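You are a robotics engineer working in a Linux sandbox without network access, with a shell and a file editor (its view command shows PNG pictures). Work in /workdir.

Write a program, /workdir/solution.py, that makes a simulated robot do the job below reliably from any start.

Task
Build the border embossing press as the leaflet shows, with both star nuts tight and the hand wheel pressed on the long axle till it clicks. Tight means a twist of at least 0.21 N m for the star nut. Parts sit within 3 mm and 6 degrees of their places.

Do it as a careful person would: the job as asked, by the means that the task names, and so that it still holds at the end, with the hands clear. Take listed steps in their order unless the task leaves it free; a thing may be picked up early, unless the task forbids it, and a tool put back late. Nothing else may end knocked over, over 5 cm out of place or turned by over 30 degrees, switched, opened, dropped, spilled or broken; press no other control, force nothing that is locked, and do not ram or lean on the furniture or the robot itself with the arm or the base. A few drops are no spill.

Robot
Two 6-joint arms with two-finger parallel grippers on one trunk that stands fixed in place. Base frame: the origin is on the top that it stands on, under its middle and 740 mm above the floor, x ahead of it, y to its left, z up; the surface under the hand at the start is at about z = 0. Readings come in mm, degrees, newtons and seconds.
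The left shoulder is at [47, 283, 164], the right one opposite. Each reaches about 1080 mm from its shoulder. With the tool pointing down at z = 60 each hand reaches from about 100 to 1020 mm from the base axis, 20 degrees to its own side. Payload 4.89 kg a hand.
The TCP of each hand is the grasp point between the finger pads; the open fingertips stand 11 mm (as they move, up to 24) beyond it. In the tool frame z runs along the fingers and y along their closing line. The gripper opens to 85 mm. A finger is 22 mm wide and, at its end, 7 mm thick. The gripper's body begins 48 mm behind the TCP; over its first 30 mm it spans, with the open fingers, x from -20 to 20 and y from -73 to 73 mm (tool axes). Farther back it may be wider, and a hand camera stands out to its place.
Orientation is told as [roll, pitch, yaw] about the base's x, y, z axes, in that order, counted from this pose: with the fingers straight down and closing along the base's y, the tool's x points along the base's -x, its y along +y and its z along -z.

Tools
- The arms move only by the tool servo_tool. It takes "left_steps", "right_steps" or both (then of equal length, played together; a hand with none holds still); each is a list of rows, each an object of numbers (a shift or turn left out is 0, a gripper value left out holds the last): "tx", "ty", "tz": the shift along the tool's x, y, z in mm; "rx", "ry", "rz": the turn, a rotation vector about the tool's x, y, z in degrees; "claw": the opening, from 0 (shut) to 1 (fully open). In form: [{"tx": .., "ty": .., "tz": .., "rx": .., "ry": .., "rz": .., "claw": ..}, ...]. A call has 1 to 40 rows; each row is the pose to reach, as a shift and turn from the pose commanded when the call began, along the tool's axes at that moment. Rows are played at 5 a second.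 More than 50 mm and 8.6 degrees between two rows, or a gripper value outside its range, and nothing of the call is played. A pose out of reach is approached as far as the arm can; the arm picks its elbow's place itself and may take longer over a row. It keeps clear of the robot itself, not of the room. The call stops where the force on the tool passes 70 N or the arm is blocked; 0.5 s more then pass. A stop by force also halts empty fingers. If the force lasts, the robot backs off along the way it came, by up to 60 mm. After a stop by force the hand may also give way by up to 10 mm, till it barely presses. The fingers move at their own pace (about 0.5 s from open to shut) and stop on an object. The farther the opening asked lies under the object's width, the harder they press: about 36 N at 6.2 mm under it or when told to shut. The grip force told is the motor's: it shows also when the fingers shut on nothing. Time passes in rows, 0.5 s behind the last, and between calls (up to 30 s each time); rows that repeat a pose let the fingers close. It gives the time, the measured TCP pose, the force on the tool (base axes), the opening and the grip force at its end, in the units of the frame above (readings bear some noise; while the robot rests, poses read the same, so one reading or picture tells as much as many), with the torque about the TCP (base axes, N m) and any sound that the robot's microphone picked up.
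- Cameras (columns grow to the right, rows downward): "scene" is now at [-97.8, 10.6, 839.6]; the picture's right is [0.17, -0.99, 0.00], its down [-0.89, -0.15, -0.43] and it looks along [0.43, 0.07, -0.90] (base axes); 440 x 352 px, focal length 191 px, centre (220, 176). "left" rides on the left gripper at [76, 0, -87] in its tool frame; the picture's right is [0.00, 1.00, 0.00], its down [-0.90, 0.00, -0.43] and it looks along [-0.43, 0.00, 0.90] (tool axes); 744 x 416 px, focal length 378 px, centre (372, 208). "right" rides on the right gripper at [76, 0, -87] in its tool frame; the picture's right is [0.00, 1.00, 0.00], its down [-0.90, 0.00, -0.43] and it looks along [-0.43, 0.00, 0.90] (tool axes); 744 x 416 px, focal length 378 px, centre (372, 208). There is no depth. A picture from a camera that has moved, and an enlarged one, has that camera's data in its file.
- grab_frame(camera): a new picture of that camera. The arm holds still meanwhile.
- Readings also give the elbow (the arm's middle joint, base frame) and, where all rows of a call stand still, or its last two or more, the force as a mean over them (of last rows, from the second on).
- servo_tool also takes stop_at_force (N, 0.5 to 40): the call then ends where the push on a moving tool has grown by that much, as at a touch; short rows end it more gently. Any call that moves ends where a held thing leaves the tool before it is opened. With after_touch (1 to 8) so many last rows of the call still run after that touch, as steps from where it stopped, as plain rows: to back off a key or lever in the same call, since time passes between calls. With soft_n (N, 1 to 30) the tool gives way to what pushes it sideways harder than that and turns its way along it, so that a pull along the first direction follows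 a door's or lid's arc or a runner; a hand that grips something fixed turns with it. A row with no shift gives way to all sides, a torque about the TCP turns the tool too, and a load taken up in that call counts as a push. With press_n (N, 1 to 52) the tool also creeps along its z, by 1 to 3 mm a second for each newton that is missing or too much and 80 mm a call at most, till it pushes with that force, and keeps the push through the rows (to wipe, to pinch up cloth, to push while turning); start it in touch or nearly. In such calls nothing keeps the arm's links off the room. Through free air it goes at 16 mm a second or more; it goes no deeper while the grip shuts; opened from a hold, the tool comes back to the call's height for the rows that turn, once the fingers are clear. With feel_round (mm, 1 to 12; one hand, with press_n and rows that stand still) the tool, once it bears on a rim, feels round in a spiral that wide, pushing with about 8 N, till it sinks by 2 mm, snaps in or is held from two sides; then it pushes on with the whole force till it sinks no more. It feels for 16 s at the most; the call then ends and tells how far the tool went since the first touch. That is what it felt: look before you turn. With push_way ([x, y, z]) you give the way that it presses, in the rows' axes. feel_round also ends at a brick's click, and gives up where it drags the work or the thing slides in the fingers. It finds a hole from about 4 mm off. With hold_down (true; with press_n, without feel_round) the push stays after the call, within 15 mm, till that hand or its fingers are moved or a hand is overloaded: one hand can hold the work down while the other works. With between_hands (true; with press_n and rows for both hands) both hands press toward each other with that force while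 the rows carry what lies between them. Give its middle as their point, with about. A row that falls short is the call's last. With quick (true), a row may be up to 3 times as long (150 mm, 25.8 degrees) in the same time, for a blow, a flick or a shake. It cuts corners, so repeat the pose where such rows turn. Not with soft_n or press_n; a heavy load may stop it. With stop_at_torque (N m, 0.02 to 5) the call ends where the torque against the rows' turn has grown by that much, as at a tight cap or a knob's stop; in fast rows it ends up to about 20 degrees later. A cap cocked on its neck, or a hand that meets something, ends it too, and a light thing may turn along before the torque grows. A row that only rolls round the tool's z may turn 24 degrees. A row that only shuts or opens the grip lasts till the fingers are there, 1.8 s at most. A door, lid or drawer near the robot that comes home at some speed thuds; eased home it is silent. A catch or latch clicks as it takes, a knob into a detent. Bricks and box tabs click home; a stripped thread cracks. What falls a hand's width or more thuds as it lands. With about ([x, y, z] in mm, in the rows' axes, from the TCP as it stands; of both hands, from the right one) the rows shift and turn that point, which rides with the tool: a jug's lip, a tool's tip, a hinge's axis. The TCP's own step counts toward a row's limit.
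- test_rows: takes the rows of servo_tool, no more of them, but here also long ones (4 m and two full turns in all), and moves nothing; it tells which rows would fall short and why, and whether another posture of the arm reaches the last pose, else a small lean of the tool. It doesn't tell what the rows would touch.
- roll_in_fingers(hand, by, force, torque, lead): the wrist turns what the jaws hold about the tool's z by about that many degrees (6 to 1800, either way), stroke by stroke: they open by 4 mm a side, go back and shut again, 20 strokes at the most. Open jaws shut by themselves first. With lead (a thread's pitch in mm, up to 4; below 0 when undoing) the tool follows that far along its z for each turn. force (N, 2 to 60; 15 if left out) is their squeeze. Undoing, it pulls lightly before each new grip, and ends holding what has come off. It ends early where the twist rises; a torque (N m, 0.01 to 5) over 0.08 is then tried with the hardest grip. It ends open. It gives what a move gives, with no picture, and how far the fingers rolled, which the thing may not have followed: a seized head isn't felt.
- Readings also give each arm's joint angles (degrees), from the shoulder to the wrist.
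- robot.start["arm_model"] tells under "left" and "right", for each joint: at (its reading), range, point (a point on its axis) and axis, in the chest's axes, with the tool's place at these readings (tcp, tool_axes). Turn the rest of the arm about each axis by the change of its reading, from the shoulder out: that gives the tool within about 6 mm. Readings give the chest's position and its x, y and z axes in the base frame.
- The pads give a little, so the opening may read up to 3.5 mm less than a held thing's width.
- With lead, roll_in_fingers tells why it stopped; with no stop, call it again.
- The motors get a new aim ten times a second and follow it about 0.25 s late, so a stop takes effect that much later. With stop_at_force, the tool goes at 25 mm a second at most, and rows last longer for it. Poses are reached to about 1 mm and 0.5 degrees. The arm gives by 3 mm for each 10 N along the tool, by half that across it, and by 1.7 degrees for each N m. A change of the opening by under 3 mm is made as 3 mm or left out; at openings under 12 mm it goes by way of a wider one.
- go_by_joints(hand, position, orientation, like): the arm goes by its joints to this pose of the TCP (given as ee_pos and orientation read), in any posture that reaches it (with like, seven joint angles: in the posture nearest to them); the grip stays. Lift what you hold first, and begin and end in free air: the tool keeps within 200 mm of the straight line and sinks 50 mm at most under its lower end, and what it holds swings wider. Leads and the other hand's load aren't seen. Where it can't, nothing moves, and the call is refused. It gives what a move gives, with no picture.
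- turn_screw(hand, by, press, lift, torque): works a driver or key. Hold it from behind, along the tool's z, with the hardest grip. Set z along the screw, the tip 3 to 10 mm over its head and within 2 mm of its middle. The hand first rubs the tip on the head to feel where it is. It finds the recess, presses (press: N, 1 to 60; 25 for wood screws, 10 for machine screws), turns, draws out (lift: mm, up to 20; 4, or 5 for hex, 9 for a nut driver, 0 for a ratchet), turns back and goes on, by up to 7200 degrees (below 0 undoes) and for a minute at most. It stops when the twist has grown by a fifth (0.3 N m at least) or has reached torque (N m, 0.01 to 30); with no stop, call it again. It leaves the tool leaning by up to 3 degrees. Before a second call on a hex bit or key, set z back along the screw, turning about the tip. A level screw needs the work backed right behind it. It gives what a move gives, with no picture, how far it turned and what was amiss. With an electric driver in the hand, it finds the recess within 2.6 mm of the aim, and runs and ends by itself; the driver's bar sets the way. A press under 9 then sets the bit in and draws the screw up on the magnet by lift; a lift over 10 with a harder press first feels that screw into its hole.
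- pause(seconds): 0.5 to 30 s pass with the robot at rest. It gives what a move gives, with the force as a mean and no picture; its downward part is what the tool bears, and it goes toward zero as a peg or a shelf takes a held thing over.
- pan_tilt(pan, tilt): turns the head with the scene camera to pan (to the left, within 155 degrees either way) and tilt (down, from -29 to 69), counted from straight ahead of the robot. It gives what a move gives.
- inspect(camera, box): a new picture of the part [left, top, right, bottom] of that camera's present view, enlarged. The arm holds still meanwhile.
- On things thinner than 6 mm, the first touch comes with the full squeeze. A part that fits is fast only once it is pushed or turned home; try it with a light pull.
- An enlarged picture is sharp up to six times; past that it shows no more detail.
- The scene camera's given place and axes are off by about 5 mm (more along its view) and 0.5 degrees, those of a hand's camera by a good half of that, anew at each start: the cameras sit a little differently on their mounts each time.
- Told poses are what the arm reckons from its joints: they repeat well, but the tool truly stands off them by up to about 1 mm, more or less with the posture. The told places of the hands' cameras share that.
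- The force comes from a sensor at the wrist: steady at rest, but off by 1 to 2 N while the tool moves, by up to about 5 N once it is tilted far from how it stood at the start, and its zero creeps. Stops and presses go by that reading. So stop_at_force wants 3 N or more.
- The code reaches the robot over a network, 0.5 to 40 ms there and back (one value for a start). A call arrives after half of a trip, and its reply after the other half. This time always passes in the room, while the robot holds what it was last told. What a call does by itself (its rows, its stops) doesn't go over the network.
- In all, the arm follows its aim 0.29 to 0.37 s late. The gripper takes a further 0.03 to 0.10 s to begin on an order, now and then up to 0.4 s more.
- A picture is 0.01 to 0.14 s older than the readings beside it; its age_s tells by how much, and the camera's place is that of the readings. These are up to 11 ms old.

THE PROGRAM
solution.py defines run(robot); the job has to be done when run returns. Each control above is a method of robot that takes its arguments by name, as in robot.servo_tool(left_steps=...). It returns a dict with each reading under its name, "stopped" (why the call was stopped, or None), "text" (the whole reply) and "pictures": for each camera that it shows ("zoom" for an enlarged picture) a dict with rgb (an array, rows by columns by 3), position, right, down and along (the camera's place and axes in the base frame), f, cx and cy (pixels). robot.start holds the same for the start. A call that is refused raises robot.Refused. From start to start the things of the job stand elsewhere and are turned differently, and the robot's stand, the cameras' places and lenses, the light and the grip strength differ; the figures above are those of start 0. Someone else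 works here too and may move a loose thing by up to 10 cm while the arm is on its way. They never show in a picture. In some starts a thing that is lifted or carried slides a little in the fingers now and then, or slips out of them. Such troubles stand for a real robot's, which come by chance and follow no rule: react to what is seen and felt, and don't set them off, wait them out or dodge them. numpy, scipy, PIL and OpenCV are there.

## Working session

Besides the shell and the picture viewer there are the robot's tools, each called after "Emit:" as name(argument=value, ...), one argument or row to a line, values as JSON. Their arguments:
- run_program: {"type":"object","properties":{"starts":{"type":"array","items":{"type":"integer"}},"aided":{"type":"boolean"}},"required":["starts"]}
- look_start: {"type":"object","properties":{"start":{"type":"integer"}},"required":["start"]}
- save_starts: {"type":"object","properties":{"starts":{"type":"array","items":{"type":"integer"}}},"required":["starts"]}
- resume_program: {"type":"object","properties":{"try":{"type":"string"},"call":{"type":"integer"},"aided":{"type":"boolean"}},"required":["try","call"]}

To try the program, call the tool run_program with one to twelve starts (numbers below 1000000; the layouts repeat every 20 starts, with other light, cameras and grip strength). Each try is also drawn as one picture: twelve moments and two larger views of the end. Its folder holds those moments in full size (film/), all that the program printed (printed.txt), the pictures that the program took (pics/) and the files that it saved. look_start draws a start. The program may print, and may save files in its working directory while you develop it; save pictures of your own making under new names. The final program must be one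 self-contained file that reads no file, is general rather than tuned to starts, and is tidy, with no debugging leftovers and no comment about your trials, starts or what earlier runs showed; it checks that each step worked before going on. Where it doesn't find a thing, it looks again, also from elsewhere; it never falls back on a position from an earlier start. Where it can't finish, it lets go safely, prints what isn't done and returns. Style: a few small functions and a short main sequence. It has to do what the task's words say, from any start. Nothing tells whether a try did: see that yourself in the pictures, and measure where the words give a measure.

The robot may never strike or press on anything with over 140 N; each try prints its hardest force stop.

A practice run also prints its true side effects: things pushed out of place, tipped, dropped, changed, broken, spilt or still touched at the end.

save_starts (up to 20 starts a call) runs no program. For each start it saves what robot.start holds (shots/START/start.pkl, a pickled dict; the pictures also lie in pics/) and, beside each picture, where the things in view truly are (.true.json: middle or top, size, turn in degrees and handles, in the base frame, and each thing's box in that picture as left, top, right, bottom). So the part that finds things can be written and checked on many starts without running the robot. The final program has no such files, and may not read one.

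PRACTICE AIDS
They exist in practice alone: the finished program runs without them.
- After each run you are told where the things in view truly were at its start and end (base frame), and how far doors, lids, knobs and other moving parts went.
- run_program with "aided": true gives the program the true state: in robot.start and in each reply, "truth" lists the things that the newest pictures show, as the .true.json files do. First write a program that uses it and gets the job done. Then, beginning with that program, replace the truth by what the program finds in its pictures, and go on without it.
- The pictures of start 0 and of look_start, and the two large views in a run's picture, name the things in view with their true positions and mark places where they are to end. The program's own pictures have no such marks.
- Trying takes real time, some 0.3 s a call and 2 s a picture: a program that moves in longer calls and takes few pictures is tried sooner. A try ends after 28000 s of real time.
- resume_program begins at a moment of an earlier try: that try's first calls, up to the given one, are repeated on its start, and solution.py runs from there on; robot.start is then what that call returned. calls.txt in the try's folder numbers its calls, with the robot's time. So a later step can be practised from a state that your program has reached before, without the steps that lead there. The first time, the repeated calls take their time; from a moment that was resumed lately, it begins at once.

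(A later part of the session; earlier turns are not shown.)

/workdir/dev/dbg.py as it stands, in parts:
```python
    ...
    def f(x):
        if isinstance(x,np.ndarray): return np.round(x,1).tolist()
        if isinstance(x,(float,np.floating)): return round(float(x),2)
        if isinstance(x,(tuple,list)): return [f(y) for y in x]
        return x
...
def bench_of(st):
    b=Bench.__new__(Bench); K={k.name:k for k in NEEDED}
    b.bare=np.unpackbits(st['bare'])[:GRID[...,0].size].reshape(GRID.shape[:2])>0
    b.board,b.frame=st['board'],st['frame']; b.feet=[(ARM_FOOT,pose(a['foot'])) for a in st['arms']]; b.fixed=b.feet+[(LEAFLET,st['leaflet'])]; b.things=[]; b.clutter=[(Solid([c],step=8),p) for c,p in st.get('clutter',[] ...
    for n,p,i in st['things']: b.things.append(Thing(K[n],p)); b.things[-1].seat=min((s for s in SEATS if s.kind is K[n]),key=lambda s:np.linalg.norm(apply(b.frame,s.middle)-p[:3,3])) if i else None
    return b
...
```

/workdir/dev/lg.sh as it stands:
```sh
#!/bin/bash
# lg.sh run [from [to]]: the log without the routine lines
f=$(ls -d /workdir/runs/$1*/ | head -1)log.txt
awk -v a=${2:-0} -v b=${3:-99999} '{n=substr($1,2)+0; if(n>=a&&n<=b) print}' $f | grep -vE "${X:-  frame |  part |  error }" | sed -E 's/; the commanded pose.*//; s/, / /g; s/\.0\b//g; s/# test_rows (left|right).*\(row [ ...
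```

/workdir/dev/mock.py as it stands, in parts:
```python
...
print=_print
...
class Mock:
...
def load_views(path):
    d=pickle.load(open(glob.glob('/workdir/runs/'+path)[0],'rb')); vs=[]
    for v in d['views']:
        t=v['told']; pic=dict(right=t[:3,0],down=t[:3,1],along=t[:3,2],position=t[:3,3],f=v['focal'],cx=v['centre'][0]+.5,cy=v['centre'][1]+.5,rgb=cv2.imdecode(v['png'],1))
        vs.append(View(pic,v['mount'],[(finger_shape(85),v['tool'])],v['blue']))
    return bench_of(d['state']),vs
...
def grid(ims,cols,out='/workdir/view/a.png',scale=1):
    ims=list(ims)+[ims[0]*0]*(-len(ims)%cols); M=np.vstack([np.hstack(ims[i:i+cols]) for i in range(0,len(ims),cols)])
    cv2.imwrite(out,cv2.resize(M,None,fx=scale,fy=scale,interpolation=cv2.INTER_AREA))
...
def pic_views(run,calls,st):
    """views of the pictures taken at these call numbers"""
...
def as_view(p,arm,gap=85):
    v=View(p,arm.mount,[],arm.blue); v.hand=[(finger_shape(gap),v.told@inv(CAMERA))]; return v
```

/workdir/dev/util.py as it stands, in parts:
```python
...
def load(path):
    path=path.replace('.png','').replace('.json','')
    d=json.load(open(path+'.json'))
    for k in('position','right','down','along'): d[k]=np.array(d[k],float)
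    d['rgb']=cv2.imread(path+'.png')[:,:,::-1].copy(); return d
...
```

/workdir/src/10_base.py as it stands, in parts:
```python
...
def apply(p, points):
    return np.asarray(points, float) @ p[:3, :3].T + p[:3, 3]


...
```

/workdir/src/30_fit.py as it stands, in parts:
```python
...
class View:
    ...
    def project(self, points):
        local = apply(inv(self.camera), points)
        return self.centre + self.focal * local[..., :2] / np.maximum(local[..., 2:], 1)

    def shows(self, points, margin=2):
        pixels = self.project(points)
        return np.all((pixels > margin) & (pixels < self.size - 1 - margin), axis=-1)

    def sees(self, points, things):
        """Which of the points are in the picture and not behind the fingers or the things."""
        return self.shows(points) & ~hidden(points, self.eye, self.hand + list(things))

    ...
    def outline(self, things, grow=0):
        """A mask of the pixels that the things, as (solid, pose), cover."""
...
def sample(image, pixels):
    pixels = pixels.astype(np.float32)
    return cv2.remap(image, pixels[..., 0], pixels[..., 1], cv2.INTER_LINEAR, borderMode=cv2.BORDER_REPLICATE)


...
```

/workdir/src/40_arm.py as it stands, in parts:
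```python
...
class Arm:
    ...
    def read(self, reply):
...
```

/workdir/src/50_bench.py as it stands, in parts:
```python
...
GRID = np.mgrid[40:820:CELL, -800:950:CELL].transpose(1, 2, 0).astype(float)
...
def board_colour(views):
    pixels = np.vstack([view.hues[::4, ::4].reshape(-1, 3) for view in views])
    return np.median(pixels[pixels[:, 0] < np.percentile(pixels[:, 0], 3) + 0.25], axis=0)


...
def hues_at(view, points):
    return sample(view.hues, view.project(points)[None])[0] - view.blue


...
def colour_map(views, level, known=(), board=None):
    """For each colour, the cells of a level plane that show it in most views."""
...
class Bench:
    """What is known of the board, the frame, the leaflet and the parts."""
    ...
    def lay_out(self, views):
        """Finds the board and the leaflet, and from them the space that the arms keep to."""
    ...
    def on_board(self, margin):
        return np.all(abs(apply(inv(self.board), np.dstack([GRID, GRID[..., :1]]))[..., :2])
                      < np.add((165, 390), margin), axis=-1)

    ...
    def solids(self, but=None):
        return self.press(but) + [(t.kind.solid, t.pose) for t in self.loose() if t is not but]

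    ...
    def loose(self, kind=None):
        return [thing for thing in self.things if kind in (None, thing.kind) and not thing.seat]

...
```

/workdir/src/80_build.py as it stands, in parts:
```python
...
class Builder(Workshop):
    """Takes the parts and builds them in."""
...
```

Emit:
run_program(
  starts=[60,61,64,66,69,72,75,79],
)

```text
start 60: the program ran to its end; ended at 1683 s after 825 calls; force stops 0; side effects: none; picture: runs/032_start60/film.png
truly, at the start (base frame, mm): brass block middle [290.0, 185.0, 17.0], turned -93.0 degrees; brass block middle [310.0, -106.0, 17.0], turned 79.0 degrees; white block middle [269.0, -58.0, 24.0], turned -64.0 degrees; white block middle [283.0, -160.0, 24.0], turned 161.0 degrees; black block middle [223.0, 291.0, 22.0], turned 176.0 degrees; black block middle [200.0, -195.0, 22.0], turned 129.0 degrees; rubber roller middle [440.0, 256.0, 24.0], turned 180.0 degrees; pattern roller middle [370.0, 265.0, 24.0], turned -180.0 degrees; top plate middle [440.0, -175.0, 21.0], turned -90.0 degrees; feed tray middle [330.0, -286.0, 34.0], turned 6.0 degrees; feed tray middle [300.0, 384.0, 34.0], turned -19.0 degrees; hand wheel middle [251.0, -294.0, 32.0], turned -141.0 degrees; star nut middle [469.0, -44.0, 17.0], turned -40.0 degrees; star nut middle [416.0, -289.0, 17.0], turned 39.0 degrees; press leaflet middle [624.0, 102.0, 133.0], turned -91.0 degrees; press frame middle [355.0, 50.0, 70.0], turned -90.0 degrees
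truly, at the end (base frame, mm): brass block middle [354.0, 103.0, 47.0], turned -90.0 degrees; white block middle [355.0, -3.0, 70.0], turned 90.0 degrees; black block middle [355.0, 103.0, 98.0], turned -90.0 degrees; black block middle [355.0, -4.0, 98.0], turned 90.0 degrees; rubber roller middle [355.0, 42.0, 55.0], turned 0.0 degrees; pattern roller middle [354.0, 50.0, 85.0], turned 180.0 degrees; top plate middle [354.0, 49.0, 116.0], turned -90.0 degrees; feed tray middle [404.0, 50.0, 52.0], turned 90.0 degrees; feed tray middle [304.0, 50.0, 52.0], turned -90.0 degrees; hand wheel middle [355.0, -27.0, 55.0], turned 180.0 degrees; star nut middle [374.0, 103.0, 128.0], turned -46.0 degrees; star nut middle [334.0, -3.0, 128.0], turned 7.0 degrees; napkin middle [381.0, 611.0, 27.0], its own corners [[279.0, 717.0, 45.0], [317.0, 580.0, 0.0], [472.0, 515.0, 8.0], [531.0, 596.0, 15.0]], 23% lying open; gold ribbon reel middle [646.0, -554.0, 30.0], turned 90.0 degrees; pink ribbon reel middle [650.0, -550.0, 10.0], turned 90.0 degrees; teal ribbon reel middle [670.0, -450.0, 10.0], turned 90.0 degrees
Hitch: the rubber roller has slipped out of the fingers.
Hitch: the top plate has slipped out of the fingers.
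Hitch: the star nut has slipped out of the fingers.
Hitch: the hand wheel has slipped out of the fingers.
The press is built.

start 61: the program ran to its end; ended at 96 s after 98 calls; force stops 0; side effects: none; picture: runs/032_start61/film.png
truly, at the start (base frame, mm): brass block middle [290.0, 135.0, 17.0], turned -93.0 degrees; brass block middle [290.0, -135.0, 17.0], turned -87.0 degrees; white block middle [206.0, 149.0, 24.0], turned -37.0 degrees; white block middle [238.0, -125.0, 24.0], turned -40.0 degrees; black block middle [161.0, 231.0, 19.0], turned -84.0 degrees; rubber roller middle [440.0, 206.0, 24.0], turned 180.0 degrees; pattern roller middle [370.0, 215.0, 24.0], turned -180.0 degrees; top plate middle [440.0, -225.0, 21.0], turned -90.0 degrees; feed tray middle [360.0, -371.0, 34.0], turned 143.0 degrees; feed tray middle [436.0, 380.0, 34.0], turned 146.0 degrees; hand wheel middle [251.0, -344.0, 32.0], turned -141.0 degrees; press leaflet middle [633.0, -16.0, 133.0], turned -90.0 degrees; teal ribbon reel middle [670.0, -500.0, 10.0], turned 90.0 degrees; gold ribbon reel middle [646.0, -604.0, 30.0], turned 90.0 degrees; pink ribbon reel middle [650.0, -600.0, 10.0], turned 90.0 degrees; press frame middle [355.0, 0.0, 70.0], turned -90.0 degrees
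truly, at the end (base frame, mm): brass block middle [290.0, 135.0, 17.0], turned -93.0 degrees; brass block middle [290.0, -135.0, 17.0], turned -87.0 degrees; white block middle [206.0, 149.0, 24.0], turned -37.0 degrees; white block middle [238.0, -125.0, 24.0], turned -40.0 degrees; black block middle [161.0, 231.0, 19.0], turned -84.0 degrees; rubber roller middle [440.0, 206.0, 24.0], turned 180.0 degrees; pattern roller middle [370.0, 215.0, 24.0], turned -180.0 degrees; top plate middle [440.0, -225.0, 21.0], turned -90.0 degrees; feed tray middle [360.0, -371.0, 34.0], turned 143.0 degrees; feed tray middle [436.0, 380.0, 34.0], turned 146.0 degrees; star nut middle [370.0, -152.0, 17.0], turned -14.0 degrees; star nut middle [365.0, -268.0, 17.0], turned -95.0 degrees; napkin middle [381.0, 561.0, 27.0], its own corners [[279.0, 667.0, 45.0], [317.0, 530.0, 0.0], [472.0, 465.0, 8.0], [531.0, 546.0, 15.0]], 23% lying open; gold ribbon reel middle [646.0, -604.0, 30.0], turned 90.0 degrees; patterned paper pad middle [615.0, 640.0, 5.0], turned -83.0 degrees; pink ribbon reel middle [650.0, -600.0, 10.0], turned 90.0 degrees
Looking again: the leaflet is not wholly in sight.
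Looking again: the leaflet is not wholly in sight.
Looking again: the leaflet is not wholly in sight.
Hitch: the board with the frame and the leaflet wasn't found.
Looking again: the leaflet is not wholly in sight.
Looking again: the leaflet is not wholly in sight.
Looking again: the leaflet is not wholly in sight.
Hitch: the board with the frame and the leaflet wasn't found.
Not done: brass block, brass block, rubber roller, white block, white block, pattern roller, black block, black block, feed tray, feed tray, top plate, star nut, star nut, hand wheel.

start 64: the program ran to its end; ended at 1533 s after 897 calls; force stops 0; side effects: none; picture: runs/032_start64/film.png
truly, at the start (base frame, mm): brass block middle [391.0, 375.0, 17.0], turned -172.0 degrees; brass block middle [374.0, -314.0, 17.0], turned 48.0 degrees; white block middle [279.0, -117.0, 24.0], turned 101.0 degrees; white block middle [281.0, -190.0, 24.0], turned -176.0 degrees; black block middle [272.0, 252.0, 22.0], turned 135.0 degrees; black block middle [305.0, -301.0, 22.0], turned 22.0 degrees; rubber roller middle [490.0, 206.0, 24.0], turned 180.0 degrees; pattern roller middle [420.0, 215.0, 24.0], turned -180.0 degrees; top plate middle [490.0, -225.0, 21.0], turned -90.0 degrees; feed tray middle [497.0, -369.0, 34.0], turned 80.0 degrees; feed tray middle [497.0, 333.0, 34.0], turned -115.0 degrees; hand wheel middle [301.0, -344.0, 32.0], turned -141.0 degrees; star nut middle [381.0, -139.0, 17.0], turned 109.0 degrees; teal ribbon reel middle [720.0, -500.0, 10.0], turned 90.0 degrees; press leaflet middle [677.0, -38.0, 133.0], turned -90.0 degrees; gold ribbon reel middle [696.0, -604.0, 30.0], turned 90.0 degrees
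truly, at the end (base frame, mm): brass block middle [404.0, -47.0, 47.0], turned 95.0 degrees; white block middle [395.0, 59.0, 70.0], turned 95.0 degrees; white block middle [404.0, -47.0, 70.0], turned 96.0 degrees; black block middle [394.0, 59.0, 98.0], turned 95.0 degrees; black block middle [404.0, -47.0, 98.0], turned 95.0 degrees; rubber roller middle [400.0, -4.0, 55.0], turned 5.0 degrees; pattern roller middle [400.0, 6.0, 85.0], turned -175.0 degrees; top plate middle [399.0, 6.0, 116.0], turned -85.0 degrees; feed tray middle [349.0, 1.0, 52.0], turned 95.0 degrees; feed tray middle [449.0, 10.0, 52.0], turned -85.0 degrees; hand wheel middle [301.0, -344.0, 32.0], turned -148.0 degrees; star nut middle [414.0, 60.0, 133.0], turned 116.0 degrees; star nut middle [331.0, -236.0, 17.0], turned -154.0 degrees; napkin middle [430.0, 561.0, 27.0], its own corners [[329.0, 667.0, 45.0], [367.0, 530.0, 0.0], [522.0, 466.0, 8.0], [581.0, 547.0, 15.0]], 23% lying open; gold ribbon reel middle [696.0, -604.0, 30.0], turned 90.0 degrees
Hitch: the pattern roller has slipped out of the fingers.
Hitch: the feed tray has slipped out of the fingers.
Hitch: the feed tray has slipped out of the fingers.
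Hitch: the top plate has slipped out of the fingers.
Hitch: the star nut has slipped out of the fingers.
Hitch: the star nut doesn't come free.
Hitch: the star nut doesn't come free.
Hitch: the star nut doesn't come free.
Hitch: the star nut doesn't come free.
Hitch: the star nut doesn't come free.
Hitch: the star nut doesn't come free.
Not done: star nut, star nut, hand wheel.

start 66: the program ran to its end; ended at 1798 s after 884 calls; force stops 0; side effects: none; picture: runs/032_start66/film.png
truly, at the start (base frame, mm): brass block middle [345.0, 247.0, 17.0], turned 101.0 degrees; brass block middle [389.0, -198.0, 17.0], turned -20.0 degrees; white block middle [248.0, 215.0, 24.0], turned -106.0 degrees; white block middle [259.0, -62.0, 24.0], turned 76.0 degrees; black block middle [287.0, 339.0, 22.0], turned -126.0 degrees; black block middle [237.0, -399.0, 13.0], turned -140.0 degrees; rubber roller middle [490.0, 256.0, 24.0], turned 180.0 degrees; pattern roller middle [420.0, 265.0, 24.0], turned -180.0 degrees; top plate middle [490.0, -175.0, 21.0], turned -90.0 degrees; feed tray middle [399.0, -307.0, 34.0], turned -170.0 degrees; feed tray middle [495.0, 414.0, 34.0], turned 176.0 degrees; hand wheel middle [301.0, -294.0, 32.0], turned -141.0 degrees; star nut middle [528.0, -76.0, 17.0], turned 168.0 degrees; star nut middle [565.0, -217.0, 13.0], turned -108.0 degrees; press leaflet middle [672.0, 62.0, 133.0], turned -90.0 degrees; press frame middle [405.0, 50.0, 70.0], turned -90.0 degrees
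truly, at the end (base frame, mm): brass block middle [405.0, 104.0, 47.0], turned 90.0 degrees; white block middle [405.0, 104.0, 70.0], turned -90.0 degrees; white block middle [404.0, -3.0, 70.0], turned 90.0 degrees; black block middle [404.0, 104.0, 98.0], turned -90.0 degrees; black block middle [404.0, -3.0, 98.0], turned -90.0 degrees; rubber roller middle [404.0, 42.0, 55.0], turned 180.0 degrees; pattern roller middle [404.0, 51.0, 85.0], turned 179.0 degrees; top plate middle [404.0, 50.0, 116.0], turned -90.0 degrees; feed tray middle [454.0, 50.0, 52.0], turned -90.0 degrees; feed tray middle [355.0, 51.0, 52.0], turned 90.0 degrees; hand wheel middle [403.0, -27.0, 55.0], turned 0.0 degrees; star nut middle [384.0, -3.0, 128.0], turned -100.0 degrees; napkin middle [431.0, 611.0, 27.0], its own corners [[329.0, 717.0, 45.0], [367.0, 580.0, 0.0], [522.0, 515.0, 8.0], [581.0, 596.0, 15.0]], 23% lying open; gold ribbon reel middle [696.0, -554.0, 30.0], turned 90.0 degrees; pink ribbon reel middle [700.0, -550.0, 10.0], turned 90.0 degrees
Hitch: the black block has moved.
Hitch: the black block was not where it had been.
Hitch: the feed tray has slipped out of the fingers.
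Hitch: the top plate has slipped out of the fingers.
Hitch: the star nut has slipped out of the fingers.
Hitch: the hand wheel doesn't come free.
Hitch: the hand wheel doesn't come free.
Hitch: the hand wheel doesn't come free.
Hitch: the hand wheel doesn't come free.
Hitch: the hand wheel doesn't come free.
Hitch: the hand wheel doesn't come free.
Hitch: the hand wheel doesn't come free.
Not done: hand wheel.

start 69: the program ran to its end; ended at 1828 s after 902 calls; force stops 0; side effects: none; picture: runs/032_start69/film.png
truly, at the start (base frame, mm): brass block middle [538.0, 384.0, 17.0], turned -57.0 degrees; brass block middle [340.0, -85.0, 17.0], turned -87.0 degrees; white block middle [232.0, 165.0, 24.0], turned -102.0 degrees; white block middle [181.0, -66.0, 15.0], turned -90.0 degrees; black block middle [320.0, 296.0, 22.0], turned 6.0 degrees; black block middle [230.0, -182.0, 22.0], turned -49.0 degrees; rubber roller middle [490.0, 256.0, 24.0], turned 180.0 degrees; pattern roller middle [420.0, 265.0, 24.0], turned -180.0 degrees; top plate middle [490.0, -175.0, 21.0], turned -90.0 degrees; feed tray middle [523.0, -379.0, 21.0], turned 40.0 degrees; feed tray middle [424.0, 457.0, 30.0], turned 52.0 degrees; hand wheel middle [301.0, -294.0, 32.0], turned -141.0 degrees; star nut middle [392.0, -80.0, 17.0], turned -4.0 degrees; star nut middle [384.0, -230.0, 17.0], turned -166.0 degrees; press leaflet middle [669.0, 68.0, 133.0], turned -91.0 degrees; napkin middle [431.0, 611.0, 27.0], its own corners [[329.0, 717.0, 45.0], [367.0, 580.0, 0.0], [522.0, 515.0, 8.0], [581.0, 596.0, 15.0]], 23% lying open
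truly, at the end (base frame, mm): brass block middle [405.0, 104.0, 47.0], turned -90.0 degrees; white block middle [405.0, -3.0, 70.0], turned -90.0 degrees; white block middle [404.0, 104.0, 70.0], turned -90.0 degrees; black block middle [405.0, 103.0, 98.0], turned 90.0 degrees; black block middle [404.0, -3.0, 98.0], turned 90.0 degrees; rubber roller middle [404.0, 42.0, 55.0], turned 0.0 degrees; pattern roller middle [405.0, 51.0, 85.0], turned 180.0 degrees; top plate middle [405.0, 50.0, 116.0], turned -90.0 degrees; feed tray middle [355.0, 50.0, 52.0], turned 90.0 degrees; feed tray middle [454.0, 50.0, 52.0], turned 90.0 degrees; hand wheel middle [405.0, -27.0, 55.0], turned 0.0 degrees; star nut middle [424.0, 103.0, 128.0], turned -25.0 degrees; star nut middle [384.0, -3.0, 128.0], turned -165.0 degrees; napkin middle [431.0, 611.0, 27.0], its own corners [[329.0, 717.0, 45.0], [367.0, 580.0, 0.0], [522.0, 515.0, 8.0], [581.0, 596.0, 15.0]], 23% lying open; gold ribbon reel middle [696.0, -554.0, 30.0], turned 90.0 degrees; pink ribbon reel middle [700.0, -550.0, 10.0], turned 90.0 degrees
Hitch: the fingers missed the white block.
Hitch: the white block was not where it had been.
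Hitch: the pattern roller has slipped out of the fingers.
Hitch: the black block has slipped out of the fingers.
Hitch: the top plate has slipped out of the fingers.
Hitch: the star nut has slipped out of the fingers.
Hitch: the hand wheel has slipped out of the fingers.
The press is built.

start 72: the program ran to its end; ended at 1602 s after 720 calls; force stops 0; side effects: none; picture: runs/032_start72/film.png
truly, at the start (base frame, mm): brass block middle [340.0, 185.0, 17.0], turned -93.0 degrees; brass block middle [554.0, -285.0, 16.0], turned 136.0 degrees; white block middle [332.0, 393.0, 24.0], turned 117.0 degrees; white block middle [248.0, -122.0, 24.0], turned -67.0 degrees; black block middle [263.0, 280.0, 22.0], turned 39.0 degrees; black block middle [285.0, -204.0, 22.0], turned 151.0 degrees; rubber roller middle [490.0, 256.0, 24.0], turned 180.0 degrees; pattern roller middle [420.0, 265.0, 24.0], turned -180.0 degrees; top plate middle [490.0, -175.0, 21.0], turned -90.0 degrees; feed tray middle [460.0, -338.0, 34.0], turned -74.0 degrees; feed tray middle [412.0, 429.0, 34.0], turned -90.0 degrees; hand wheel middle [301.0, -294.0, 32.0], turned -141.0 degrees; star nut middle [373.0, -153.0, 17.0], turned -135.0 degrees; star nut middle [363.0, -327.0, 17.0], turned -105.0 degrees; press leaflet middle [678.0, 13.0, 133.0], turned -90.0 degrees; teal ribbon reel middle [720.0, -450.0, 10.0], turned 90.0 degrees
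truly, at the end (base frame, mm): brass block middle [404.0, 104.0, 47.0], turned -90.0 degrees; white block middle [404.0, -3.0, 70.0], turned -90.0 degrees; black block middle [404.0, 104.0, 98.0], turned 90.0 degrees; black block middle [405.0, -3.0, 98.0], turned 90.0 degrees; rubber roller middle [404.0, 43.0, 55.0], turned 0.0 degrees; pattern roller middle [405.0, 50.0, 85.0], turned 180.0 degrees; top plate middle [405.0, 51.0, 116.0], turned -90.0 degrees; feed tray middle [355.0, 50.0, 52.0], turned -90.0 degrees; feed tray middle [454.0, 50.0, 52.0], turned -90.0 degrees; hand wheel middle [404.0, -26.0, 55.0], turned 180.0 degrees; star nut middle [425.0, 104.0, 128.0], turned -140.0 degrees; star nut middle [385.0, -3.0, 128.0], turned -93.0 degrees; napkin middle [430.0, 611.0, 27.0], its own corners [[329.0, 717.0, 45.0], [367.0, 580.0, 0.0], [522.0, 516.0, 8.0], [581.0, 597.0, 15.0]], 23% lying open; gold ribbon reel middle [696.0, -554.0, 30.0], turned 90.0 degrees; pink ribbon reel middle [700.0, -550.0, 10.0], turned 90.0 degrees
Hitch: the brass block has slipped out of the fingers.
Hitch: the rubber roller has slipped out of the fingers.
Hitch: the white block has slipped out of the fingers.
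The press is built.

start 75: the program ran to its end; ended at 1696 s after 844 calls; force stops 0; side effects: none; picture: runs/032_start75/film.png
truly, at the start (base frame, mm): brass block middle [563.0, 393.0, 12.0], turned -11.0 degrees; brass block middle [364.0, -241.0, 17.0], turned -127.0 degrees; white block middle [338.0, 437.0, 24.0], turned -161.0 degrees; white block middle [208.0, -75.0, 20.0], turned -51.0 degrees; black block middle [246.0, 310.0, 22.0], turned -66.0 degrees; black block middle [283.0, -127.0, 22.0], turned 8.0 degrees; rubber roller middle [490.0, 306.0, 24.0], turned 180.0 degrees; pattern roller middle [420.0, 315.0, 24.0], turned -180.0 degrees; top plate middle [490.0, -125.0, 21.0], turned -90.0 degrees; feed tray middle [481.0, -345.0, 24.0], turned -84.0 degrees; feed tray middle [487.0, 450.0, 34.0], turned -176.0 degrees; hand wheel middle [301.0, -244.0, 32.0], turned -141.0 degrees; star nut middle [435.0, -90.0, 17.0], turned -94.0 degrees; star nut middle [567.0, -159.0, 13.0], turned -90.0 degrees; press leaflet middle [673.0, 95.0, 133.0], turned -91.0 degrees; press frame middle [405.0, 100.0, 70.0], turned -90.0 degrees
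truly, at the end (base frame, mm): brass block middle [405.0, 154.0, 47.0], turned 90.0 degrees; brass block middle [405.0, 47.0, 47.0], turned -90.0 degrees; white block middle [404.0, 154.0, 70.0], turned 90.0 degrees; white block middle [404.0, 47.0, 70.0], turned -90.0 degrees; black block middle [404.0, 154.0, 98.0], turned -90.0 degrees; black block middle [404.0, 47.0, 98.0], turned -90.0 degrees; rubber roller middle [404.0, 92.0, 55.0], turned 0.0 degrees; pattern roller middle [404.0, 100.0, 85.0], turned 180.0 degrees; top plate middle [405.0, 101.0, 116.0], turned -90.0 degrees; feed tray middle [355.0, 100.0, 52.0], turned 90.0 degrees; feed tray middle [454.0, 101.0, 52.0], turned 90.0 degrees; hand wheel middle [404.0, 23.0, 55.0], turned 0.0 degrees; star nut middle [424.0, 153.0, 128.0], turned -84.0 degrees; star nut middle [385.0, 47.0, 128.0], turned -38.0 degrees; napkin middle [431.0, 661.0, 27.0], its own corners [[329.0, 767.0, 45.0], [367.0, 630.0, 0.0], [522.0, 565.0, 8.0], [581.0, 646.0, 15.0]], 23% lying open; gold ribbon reel middle [696.0, -504.0, 30.0], turned 90.0 degrees
Hitch: the rubber roller has slipped out of the fingers.
Hitch: the white block has slipped out of the fingers.
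Hitch: the black block has slipped out of the fingers.
Hitch: the star nut has slipped out of the fingers.
Hitch: the hand wheel has slipped out of the fingers.
The press is built.

start 79: the program ran to its end; ended at 1847 s after 886 calls; force stops 1, the hardest at 75 N; side effects: none; picture: runs/032_start79/film.png
truly, at the start (base frame, mm): white block middle [256.0, 258.0, 24.0], turned -12.0 degrees; white block middle [280.0, -11.0, 24.0], turned 119.0 degrees; black block middle [305.0, 329.0, 22.0], turned 26.0 degrees; black block middle [283.0, -354.0, 13.0], turned -121.0 degrees; rubber roller middle [490.0, 306.0, 24.0], turned 180.0 degrees; pattern roller middle [420.0, 315.0, 24.0], turned -180.0 degrees; top plate middle [490.0, -125.0, 21.0], turned -90.0 degrees; feed tray middle [501.0, -268.0, 34.0], turned -3.0 degrees; feed tray middle [350.0, 532.0, 24.0], turned -86.0 degrees; hand wheel middle [301.0, -244.0, 32.0], turned -141.0 degrees; star nut middle [434.0, -12.0, 17.0], turned 18.0 degrees; press leaflet middle [673.0, 126.0, 133.0], turned -87.0 degrees; press frame middle [405.0, 100.0, 70.0], turned -90.0 degrees; blue project board middle [385.0, 100.0, 9.0], turned -90.0 degrees; teal ribbon reel middle [720.0, -400.0, 10.0], turned 90.0 degrees; napkin middle [431.0, 661.0, 27.0], its own corners [[329.0, 767.0, 45.0], [367.0, 630.0, 0.0], [522.0, 565.0, 8.0], [581.0, 646.0, 15.0]], 23% lying open
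truly, at the end (base frame, mm): brass block middle [404.0, 155.0, 47.0], turned -90.0 degrees; brass block middle [405.0, 48.0, 47.0], turned 90.0 degrees; white block middle [405.0, 155.0, 70.0], turned 90.0 degrees; white block middle [405.0, 48.0, 70.0], turned 90.0 degrees; black block middle [405.0, 154.0, 98.0], turned -90.0 degrees; black block middle [405.0, 48.0, 98.0], turned -89.0 degrees; rubber roller middle [405.0, 93.0, 55.0], turned -180.0 degrees; pattern roller middle [404.0, 102.0, 85.0], turned 0.0 degrees; top plate middle [405.0, 102.0, 116.0], turned -90.0 degrees; feed tray middle [455.0, 101.0, 52.0], turned -90.0 degrees; feed tray middle [354.0, 101.0, 52.0], turned -90.0 degrees; hand wheel middle [405.0, 24.0, 55.0], turned -180.0 degrees; star nut middle [424.0, 154.0, 128.0], turned 66.0 degrees; star nut middle [385.0, 48.0, 128.0], turned -66.0 degrees; napkin middle [431.0, 661.0, 27.0], its own corners [[329.0, 767.0, 45.0], [367.0, 630.0, 0.0], [522.0, 565.0, 8.0], [581.0, 646.0, 15.0]], 23% lying open; gold ribbon reel middle [696.0, -504.0, 30.0], turned 90.0 degrees
Hitch: the brass block has slipped out of the fingers.
Hitch: the rubber roller has slipped out of the fingers.
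Hitch: the white block has moved.
Hitch: the white block has slipped out of the fingers.
Hitch: the white block has slipped out of the fingers.
Hitch: the feed tray has slipped out of the fingers.
Hitch: the hand wheel has slipped out of the fingers.
The press is built.
```

```bash
cd /workdir && X="  frame |  part |  error |rolled|press " dev/lg.sh 032_start64 640 760 | cut -c1-170 | head -50; echo; X="  frame |  part |  error |rolled|press " dev/lg.sh 032_start66 780 830 | cut -c1-170| head -24; grep -n "stopped in\|70 N" runs/032_start79/log.txt | grep -v "as much as" | cut -c1-250 | head
```

```text
[645] examined star nut 2 0.85 [0.1 0.7 -2.4]
[648] hover right 28.5 [0.8 0 19.6] [1 -1 32] 44.5 [0 0.2 0.4 -0.5 -0.1 -0.1] [0.83 126.28]
[650] down [0.8 0.2 0.2 0.2 -0.1 0] [-0.2 -0.3 0.8] None
[652] shut 27.3 [-0.1 0 0.7]
[662] DROP star nut [19.9 53.5 135.5]
[682] in [0 0 0] [0 0.1 -0.7 -0 0.2 -4.6] [-0.7 -0.6 1.1]
[685] PRINT Hitch: the star nut has slipped out of the fingers.
[699] review white block 0.81 0.9
[699] review brass block 0.83 1.01
[699] review brass block 0.86 1.53
[699] review white block 0.86 1.85
[699] review black block 0 0
[699] review rubber roller 0.59 0.89
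[699] review black block 0.93 0.98
[699] review pattern roller 0.89 0.04
[699] review feed tray 0.79 4.51
[699] review feed tray 0.85 6.06
[699] review top plate 0.73 5.9
[699] missing ['star nut']
[710] found star nut 0.8 [425.4 52.8 131.8] [-2 -0 1]
[716] examined star nut 2 0.87 [-0.1 0.1 -0.4]
[716] check star nut [0 -0 3.7 0.5 -2.6 0] False
[719] hover left 28.5 [0.8 0 17.6] [1 -2 -36] 44.5 [0.1 -0.1 0.2 -0.2 0.2 0] [0.86 126.28]
[721] down [-1.1 0.4 -0.8 0.2 -0.1 -0.2] [0.8 -0.3 0.5] None
[723] shut 27.5 [-3.5 -0.8 1.4]
[726] PRINT Hitch: the star nut doesn't come free.
[732] examined star nut 2 0.85 [-0.1 0.3 -1]
[732] check star nut [-0.6 0.5 4 0.9 -2.3 0] False
[735] hover left 28.5 [0.8 0 17.6] [2 -2 -64] 44.5 [-0.1 0.1 0.2 1.2 1.8 -0.1] [0.89 130.42]
[737] down [0.3 -0.2 -1.1 0.2 0 0.1] [0.6 -0.2 0.9] None
[739] shut 26.5 [1.3 0.2 1.2]
[742] PRINT Hitch: the star nut doesn't come free.
[748] examined star nut 2 0.88 [-0 0.1 -0.8]
[748] check star nut [-2.8 1.9 3.7 0.3 -2.6 0] False
[751] hover left 28.5 [0.8 0 17.6] [-0 -3 14] 44.5 [0.1 0.5 0.5 0.9 0.9 -0.4] [0.86 126.26]
[753] down [0.4 -0.6 0.6 -0 -0.2 -0.2] [0.5 0 1.2] None
[755] shut 27.3 [0.4 -0.9 3.7]
[758] PRINT Hitch: the star nut doesn't come free.

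[781] down [-0.3 -0.1 -0.1 -0.3 0.1 -0.1] [2.2 0.1 -2.6] None
[783] shut 46.7 [1.9 0.4 -2.3]
[786] PRINT Hitch: the hand wheel doesn't come free.
[792] examined hand wheel 2 0.87 [0.1 -1 -6.5]
[795] hover right 46.7 [0 -7.6 5.1] [21 -25 89] 62.7 [-0.4 0.1 0.9 0.1 0.3 0.1] [0.89 193.83]
[797] down [0.1 -0.1 0.2 0.3 -0.2 -0.2] [2.1 0.4 -2.5] None
[799] shut 46.7 [2.2 0.3 -2.5]
[802] PRINT Hitch: the hand wheel doesn't come free.
[808] examined hand wheel 2 0.87 [0.2 0.4 -3.7]
[811] hover right 46.7 [0 -12 4.8] [43 -2 79] 62.7 [0.2 0.1 0.8 0.1 -0.2 -0] [0.89 193.68]
[813] down [0 0.1 0 -0.1 0.1 -0.1] [0.1 -0.5 -2.6] None
[815] shut 46.7 [0.3 -0.3 -2.3]
[818] PRINT Hitch: the hand wheel doesn't come free.
[824] examined hand wheel 2 0.85 [0.7 0.5 -3.1]
[827] hover right 46.7 [0 -13 6.5] [-2 -48 94] 62.7 [-0.5 0.1 0.7 0.2 0.5 0.2] [0.87 193.85]
[829] down [0.5 0.2 0.3 0.1 0.1 -0.2] [3 0.5 -2.9] None
43:[139]   # servo_tool stopped in row 4 (right hand): the held thing left the tool; the commanded pose is now the measured one
170:[460]   # servo_tool the left tool went since the first touch: [0.4, -1.0, 0.1] / stopped in row 2 (left hand): it sank and bears again, or is held from two sides; the commanded pose is now the measured one
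335:[780]   # servo_tool stopped in row 2 (right hand): the force on the tool passed its limit at 75 N (the readings are from after the stop); the commanded pose is now the measured one
337:[782]   # servo_tool stopped in row 5 (right hand): the held thing left the tool; the commanded pose is now the measured one
```

```bash
cd /workdir && cat > dev/t_e2.py <<'E'
exec(open('/workdir/dev/mock.py').read())
pics=pic_views('032_start61',range(0,17),None); print(len(pics))
w=Builder(Mock()); vs=[]
for i,p in enumerate(pics[:4]):
    a=w.arms[i//2]; vs.append(as_view(p,a))
for i,a in enumerate(w.arms): a.blue[:]=board_colour(vs[2*i:2*i+2])
b=Bench.__new__(Bench); b.feet=[]
try: b.lay_out(vs)
except Trouble as e: print(e)
m=colour_map(vs,0)['pale']; behind=(GRID[...,0]>b.board[0,3])&~b.on_board(4)&b.on_board((110,0))
pts=np.dstack([GRID,0*GRID[...,0]]); acc=np.zeros(GRID.shape[:2]+(3,)); n=np.zeros(GRID.shape[:2]+(1,))
for v in vs:
    s=(v.shows(pts)&(sample(v.outline(v.hand,3).astype(np.float32),v.project(pts))<.5))[...,None]; acc+=s*sample(v.rgb,v.project(pts)); n+=s
im=(acc/np.maximum(n,1)).astype(np.uint8)[...,::-1].copy(); im2=im.copy(); im2[m&behind]=(0,0,255)
grid([im[140:310,100:800],im2[140:310,100:800]],1,scale=1.6)
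E
OMP_NUM_THREADS=1 python3 dev/t_e2.py
```

```text
4
the leaflet is not wholly in sight
```

View /workdir/view/a.png

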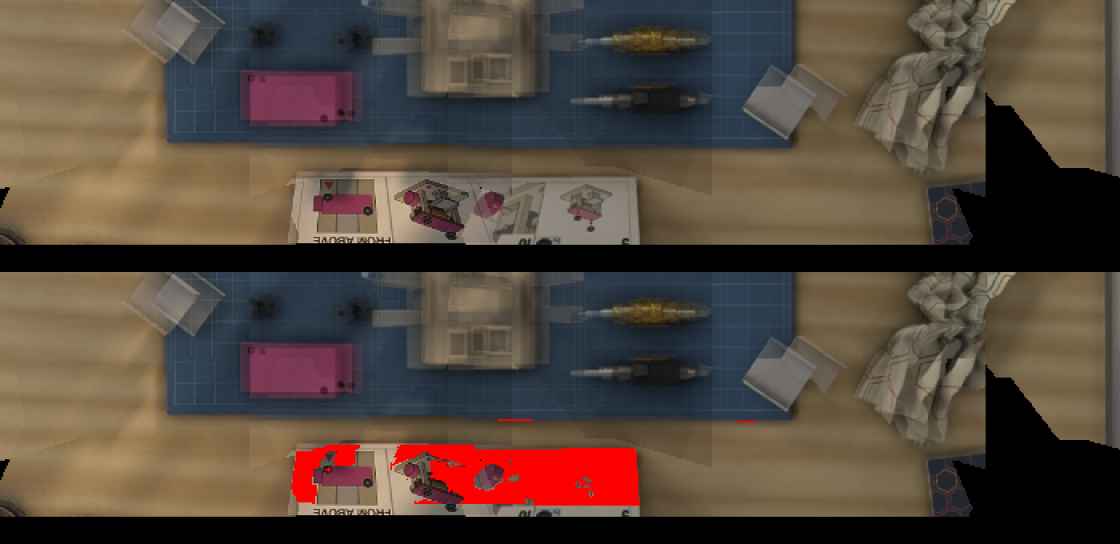

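```bash
cd /workdir && cat > dev/t_e3.py <<'E'
exec(open('/workdir/dev/mock.py').read())
np.set_printoptions(precision=2)
for r in sorted(glob.glob('/workdir/runs/02[459]_start*')+glob.glob('/workdir/runs/032_start*')):
    fs=sorted(glob.glob(f'{r}/views_*.pkl'),key=lambda f:int(f.split('_')[-1][:-4]))
    if not fs: continue
    b,vs=load_views(fs[0][len('/workdir/runs/'):]); b=bench_of(pickle.load(open(r+'/state_1.pkl','rb'))) 
    P=apply(b.board,np.mgrid[-155:156:6,-380:381:6,0:1].reshape(3,-1).T); worst=[]; pale=[]
    for v in vs:
        s=v.sees(P,b.solids()); h=hues_at(v,P)[s]; h=h[h[:,0]<.45]
        if len(h)>500: worst.append(np.percentile(h[:,0],(3,50,93)))
        for t in b.loose():
            if t.kind.colour=='pale':
                Q=apply(t.pose,t.kind.solid.inside); Q=Q[v.sees(Q,b.solids(t))]
                if len(Q)>300: pale.append(np.median(hues_at(v,Q)[:,0]))
    w=np.array(worst); print(r[-7:],'blue',w[:,0].min().round(2),w[:,1].min().round(2),w[:,1].max().round(2),w[:,2].max().round(2),'pale',np.min(pale).round(2),np.max(pale).round(2),'| ref',vs[0].blue,vs[-1].blue)
E
OMP_NUM_THREADS=1 python3 dev/t_e3.py
```

```text
start22 blue -0.1 -0.02 0.02 0.11 pale 0.53 0.6 | ref [-0.59  0.02  4.38] [-0.57  0.03  4.47]
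start23 blue -0.08 -0.02 0.01 0.11 pale 0.54 0.61 | ref [-0.57  0.01  4.51] [-0.56  0.01  4.41]
start25 blue -0.08 -0.02 0.03 0.12 pale 0.53 0.64 | ref [-0.51  0.02  4.22] [-0.54  0.04  4.33]
start26 blue -0.11 -0.01 0.02 0.12 pale 0.52 0.64 | ref [-0.53  0.    4.51] [-0.65  0.01  4.51]
start27 blue -0.08 -0.02 0.01 0.11 pale 0.53 0.61 | ref [-0.58  0.04  4.31] [-0.56  0.03  4.33]
start35 blue -0.08 -0.02 0.01 0.1 pale 0.54 0.61 | ref [-0.5   0.01  4.36] [-0.45  0.    4.51]
start28 blue -0.07 -0.01 0.01 0.1 pale 0.53 0.64 | ref [-0.5  -0.    4.46] [-0.5  -0.    4.48]
start29 blue -0.08 -0.01 0.02 0.11 pale 0.5 0.65 | ref [-0.61 -0.01  4.24] [-0.54  0.    4.19]
start30 blue -0.08 -0.02 0.01 0.1 pale 0.53 0.59 | ref [-0.55  0.04  4.26] [-0.54  0.02  4.25]
start31 blue -0.08 -0.02 0.01 0.11 pale 0.51 0.61 | ref [-0.4  -0.01  4.36] [-0.44  0.    4.21]
start32 blue -0.1 -0.02 0.02 0.11 pale 0.52 0.61 | ref [-0.52  0.03  4.35] [-0.56  0.02  4.29]
start33 blue -0.09 -0.02 0.02 0.1 pale 0.51 0.61 | ref [-0.56  0.01  4.33] [-0.55  0.01  4.3 ]
start34 blue -0.09 -0.02 0.01 0.1 pale 0.53 0.66 | ref [-0.41  0.02  4.36] [-0.42  0.    4.12]
start36 blue -0.09 -0.02 0.04 0.12 pale 0.52 0.64 | ref [-0.54  0.03  4.39] [-0.6   0.04  4.24]
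start37 blue -0.09 -0.02 0.03 0.11 pale 0.53 0.61 | ref [-0.64  0.03  4.43] [-0.65  0.03  4.5 ]
start38 blue -0.08 -0.02 0.02 0.1 pale 0.52 0.6 | ref [-0.54  0.02  4.34] [-0.54  0.01  4.48]
start42 blue -0.1 -0.03 0.03 0.12 pale 0.53 0.62 | ref [-0.64  0.04  4.33] [-0.64  0.02  4.13]
start45 blue -0.1 -0.02 0.01 0.11 pale 0.5 0.65 | ref [-0.5  -0.01  4.43] [-0.57  0.02  4.1 ]
start20 blue -0.11 -0.01 0.02 0.12 pale 0.5 0.68 | ref [-0.55  0.04  4.32] [-0.5   0.04  4.5 ]
start24 blue -0.09 -0.02 0.01 0.1 pale 0.53 0.6 | ref [-0.49  0.    4.37] [-0.49  0.    4.26]
start39 blue -0.07 -0.02 0.02 0.09 pale 0.54 0.59 | ref [-0.55  0.03  4.45] [-0.57  0.01  4.5 ]
start41 blue -0.09 -0.03 0.03 0.11 pale 0.52 0.6 | ref [-0.48 -0.    4.28] [-0.54  0.01  4.15]
start43 blue -0.09 -0.02 0.01 0.11 pale 0.53 0.62 | ref [-0.54  0.01  4.21] [-0.55  0.02  4.14]
start46 blue -0.08 -0.02 0.02 0.1 pale 0.54 0.6 | ref [-0.54  0.02  4.34] [-0.46  0.01  4.29]
start48 blue -0.07 -0.01 0.01 0.1 pale 0.51 0.7 | ref [-0.48  0.01  4.42] [-0.41 -0.    4.39]
start52 blue -0.08 -0.02 0.03 0.12 pale 0.54 0.6 | ref [-0.52  0.03  4.29] [-0.53  0.03  4.23]
start60 blue -0.09 -0.03 0.03 0.12 pale 0.52 0.62 | ref [-0.45  0.03  4.43] [-0.52  0.03  4.07]
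start64 blue -0.09 -0.02 0.03 0.11 pale 0.52 0.6 | ref [-0.51  0.03  4.42] [-0.5   0.04  4.33]
start66 blue -0.09 -0.02 0.02 0.11 pale 0.51 0.6 | ref [-0.51  0.02  4.3 ] [-0.5   0.    4.42]
start69 blue -0.09 -0.02 0.03 0.11 pale 0.49 0.65 | ref [-0.48  0.03  4.41] [-0.54  0.04  4.35]
start72 blue -0.08 -0.02 0.03 0.13 pale 0.53 0.61 | ref [-0.58  0.02  4.57] [-0.64  0.03  4.35]
start75 blue -0.08 -0.02 0.01 0.09 pale 0.55 0.63 | ref [-0.58  0.03  4.54] [-0.63  0.04  4.33]
start79 blue -0.07 -0.02 0.01 0.09 pale 0.54 0.59 | ref [-0.51  0.02  4.42] [-0.5   0.02  4.35]
```

```bash
cd /workdir && cat > dev/t_e2.py <<'E'
exec(open('/workdir/dev/mock.py').read())
pics=pic_views('032_start61',range(0,17),None); print(len(pics))
w=Builder(Mock()); vs=[]
for i,p in enumerate(pics[:4]):
    a=w.arms[i//2]; vs.append(as_view(p,a))
for i,a in enumerate(w.arms): a.blue[:]=board_colour(vs[2*i:2*i+2]); print(a.blue)
ims=[]
for v in vs[1:]:
    h=v.hues-v.blue; ims+=[v.rgb[...,::-1].copy(),cv2.applyColorMap(((h[...,0]+.2)/1.6*255).clip(0,255).astype(np.uint8),cv2.COLORMAP_TURBO)]
    print([np.round(hues_at(v,np.array([[545,y,20.]]))[0,0],2).item() for y in range(-220,200,30)])
grid(ims,2,scale=.9)
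E
OMP_NUM_THREADS=1 python3 dev/t_e2.py
```

```text
4
[-0.4  0.   4.3]
[-0.4  0.   4.1]
[0.71, 0.73, 0.66, 0.69, 0.55, 0.58, 0.66, 0.66, 0.59, 0.59, 0.65, 0.57, 0.61, 0.57]
[0.7, 0.55, 0.63, 0.82, 0.69, 0.8, 0.6, 0.58, 0.7, 0.71, 0.71, 0.72, 0.72, 0.72]
[0.72, 0.89, 0.7, 0.74, 0.69, 0.86, 0.63, 0.57, 0.75, 0.7, 0.58, 0.55, 0.67, 0.63]
```

View /workdir/view/a.png

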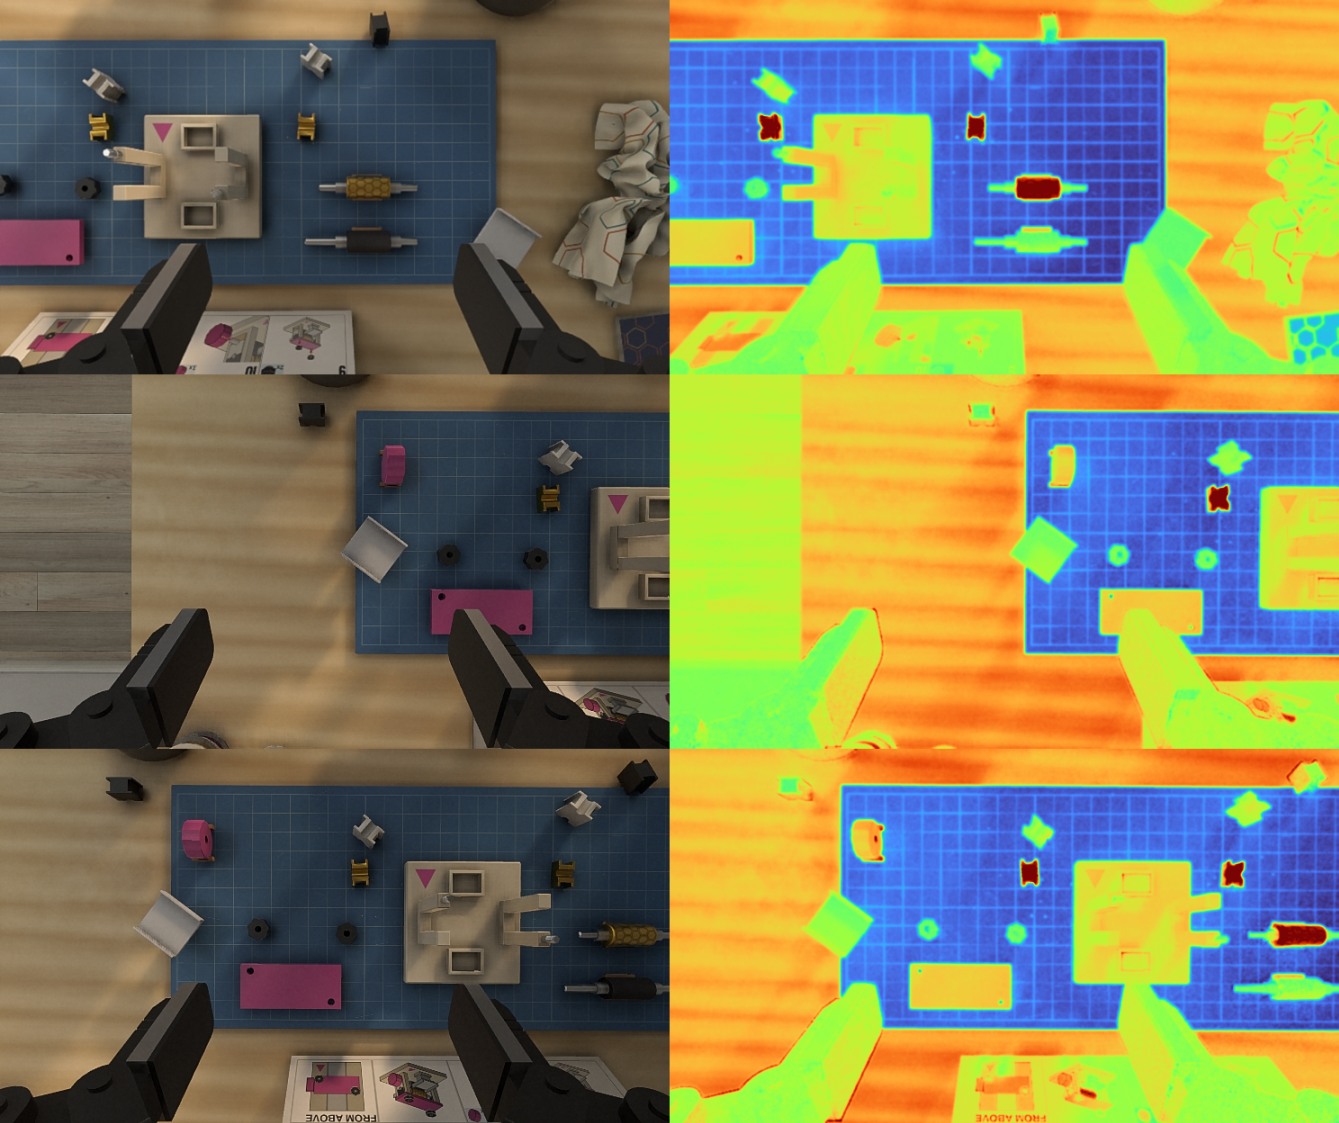

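Emit:
save_starts(
  starts=[1000,1001,1002,1003,1004,1005,1006,1007,1008,1009,1010,1011,1012,1013,1014,1015,1016,1017,1018,1019],
)

```text
shots/1000: start.pkl, pics/000_scene.true.json, pics/000_right.true.json, pics/000_left.true.json
shots/1001: start.pkl, pics/000_scene.true.json, pics/000_right.true.json, pics/000_left.true.json
shots/1002: start.pkl, pics/000_scene.true.json, pics/000_right.true.json, pics/000_left.true.json
shots/1003: start.pkl, pics/000_scene.true.json, pics/000_right.true.json, pics/000_left.true.json
shots/1004: start.pkl, pics/000_scene.true.json, pics/000_right.true.json, pics/000_left.true.json
shots/1005: start.pkl, pics/000_scene.true.json, pics/000_right.true.json, pics/000_left.true.json
shots/1006: start.pkl, pics/000_scene.true.json, pics/000_right.true.json, pics/000_left.true.json
shots/1007: start.pkl, pics/000_scene.true.json, pics/000_right.true.json, pics/000_left.true.json
shots/1008: start.pkl, pics/000_scene.true.json, pics/000_right.true.json, pics/000_left.true.json
shots/1009: start.pkl, pics/000_scene.true.json, pics/000_right.true.json, pics/000_left.true.json
shots/1010: start.pkl, pics/000_scene.true.json, pics/000_right.true.json, pics/000_left.true.json
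shots/1011: start.pkl, pics/000_scene.true.json, pics/000_right.true.json, pics/000_left.true.json
shots/1012: start.pkl, pics/000_scene.true.json, pics/000_right.true.json, pics/000_left.true.json
shots/1013: start.pkl, pics/000_scene.true.json, pics/000_right.true.json, pics/000_left.true.json
shots/1014: start.pkl, pics/000_scene.true.json, pics/000_right.true.json, pics/000_left.true.json
shots/1015: start.pkl, pics/000_scene.true.json, pics/000_right.true.json, pics/000_left.true.json
shots/1016: start.pkl, pics/000_scene.true.json, pics/000_right.true.json, pics/000_left.true.json
shots/1017: start.pkl, pics/000_scene.true.json, pics/000_right.true.json, pics/000_left.true.json
shots/1018: start.pkl, pics/000_scene.true.json, pics/000_right.true.json, pics/000_left.true.json
shots/1019: start.pkl, pics/000_scene.true.json, pics/000_right.true.json, pics/000_left.true.json
```

Emit:
save_starts(
  starts=[1020,1021,1022,1023,1024,1025,1026,1027,1028,1029,1030,1031,1032,1033,1034,1035,1036,1037,1038,1039],
)

```text
shots/1020: start.pkl, pics/000_scene.true.json, pics/000_right.true.json, pics/000_left.true.json
shots/1021: start.pkl, pics/000_scene.true.json, pics/000_right.true.json, pics/000_left.true.json
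shots/1022: start.pkl, pics/000_scene.true.json, pics/000_right.true.json, pics/000_left.true.json
shots/1023: start.pkl, pics/000_scene.true.json, pics/000_right.true.json, pics/000_left.true.json
shots/1024: start.pkl, pics/000_scene.true.json, pics/000_right.true.json, pics/000_left.true.json
shots/1025: start.pkl, pics/000_scene.true.json, pics/000_right.true.json, pics/000_left.true.json
shots/1026: start.pkl, pics/000_scene.true.json, pics/000_right.true.json, pics/000_left.true.json
shots/1027: start.pkl, pics/000_scene.true.json, pics/000_right.true.json, pics/000_left.true.json
shots/1028: start.pkl, pics/000_scene.true.json, pics/000_right.true.json, pics/000_left.true.json
shots/1029: start.pkl, pics/000_scene.true.json, pics/000_right.true.json, pics/000_left.true.json
shots/1030: start.pkl, pics/000_scene.true.json, pics/000_right.true.json, pics/000_left.true.json
shots/1031: start.pkl, pics/000_scene.true.json, pics/000_right.true.json, pics/000_left.true.json
shots/1032: start.pkl, pics/000_scene.true.json, pics/000_right.true.json, pics/000_left.true.json
shots/1033: start.pkl, pics/000_scene.true.json, pics/000_right.true.json, pics/000_left.true.json
shots/1034: start.pkl, pics/000_scene.true.json, pics/000_right.true.json, pics/000_left.true.json
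shots/1035: start.pkl, pics/000_scene.true.json, pics/000_right.true.json, pics/000_left.true.json
shots/1036: start.pkl, pics/000_scene.true.json, pics/000_right.true.json, pics/000_left.true.json
shots/1037: start.pkl, pics/000_scene.true.json, pics/000_right.true.json, pics/000_left.true.json
shots/1038: start.pkl, pics/000_scene.true.json, pics/000_right.true.json, pics/000_left.true.json
shots/1039: start.pkl, pics/000_scene.true.json, pics/000_right.true.json, pics/000_left.true.json
```

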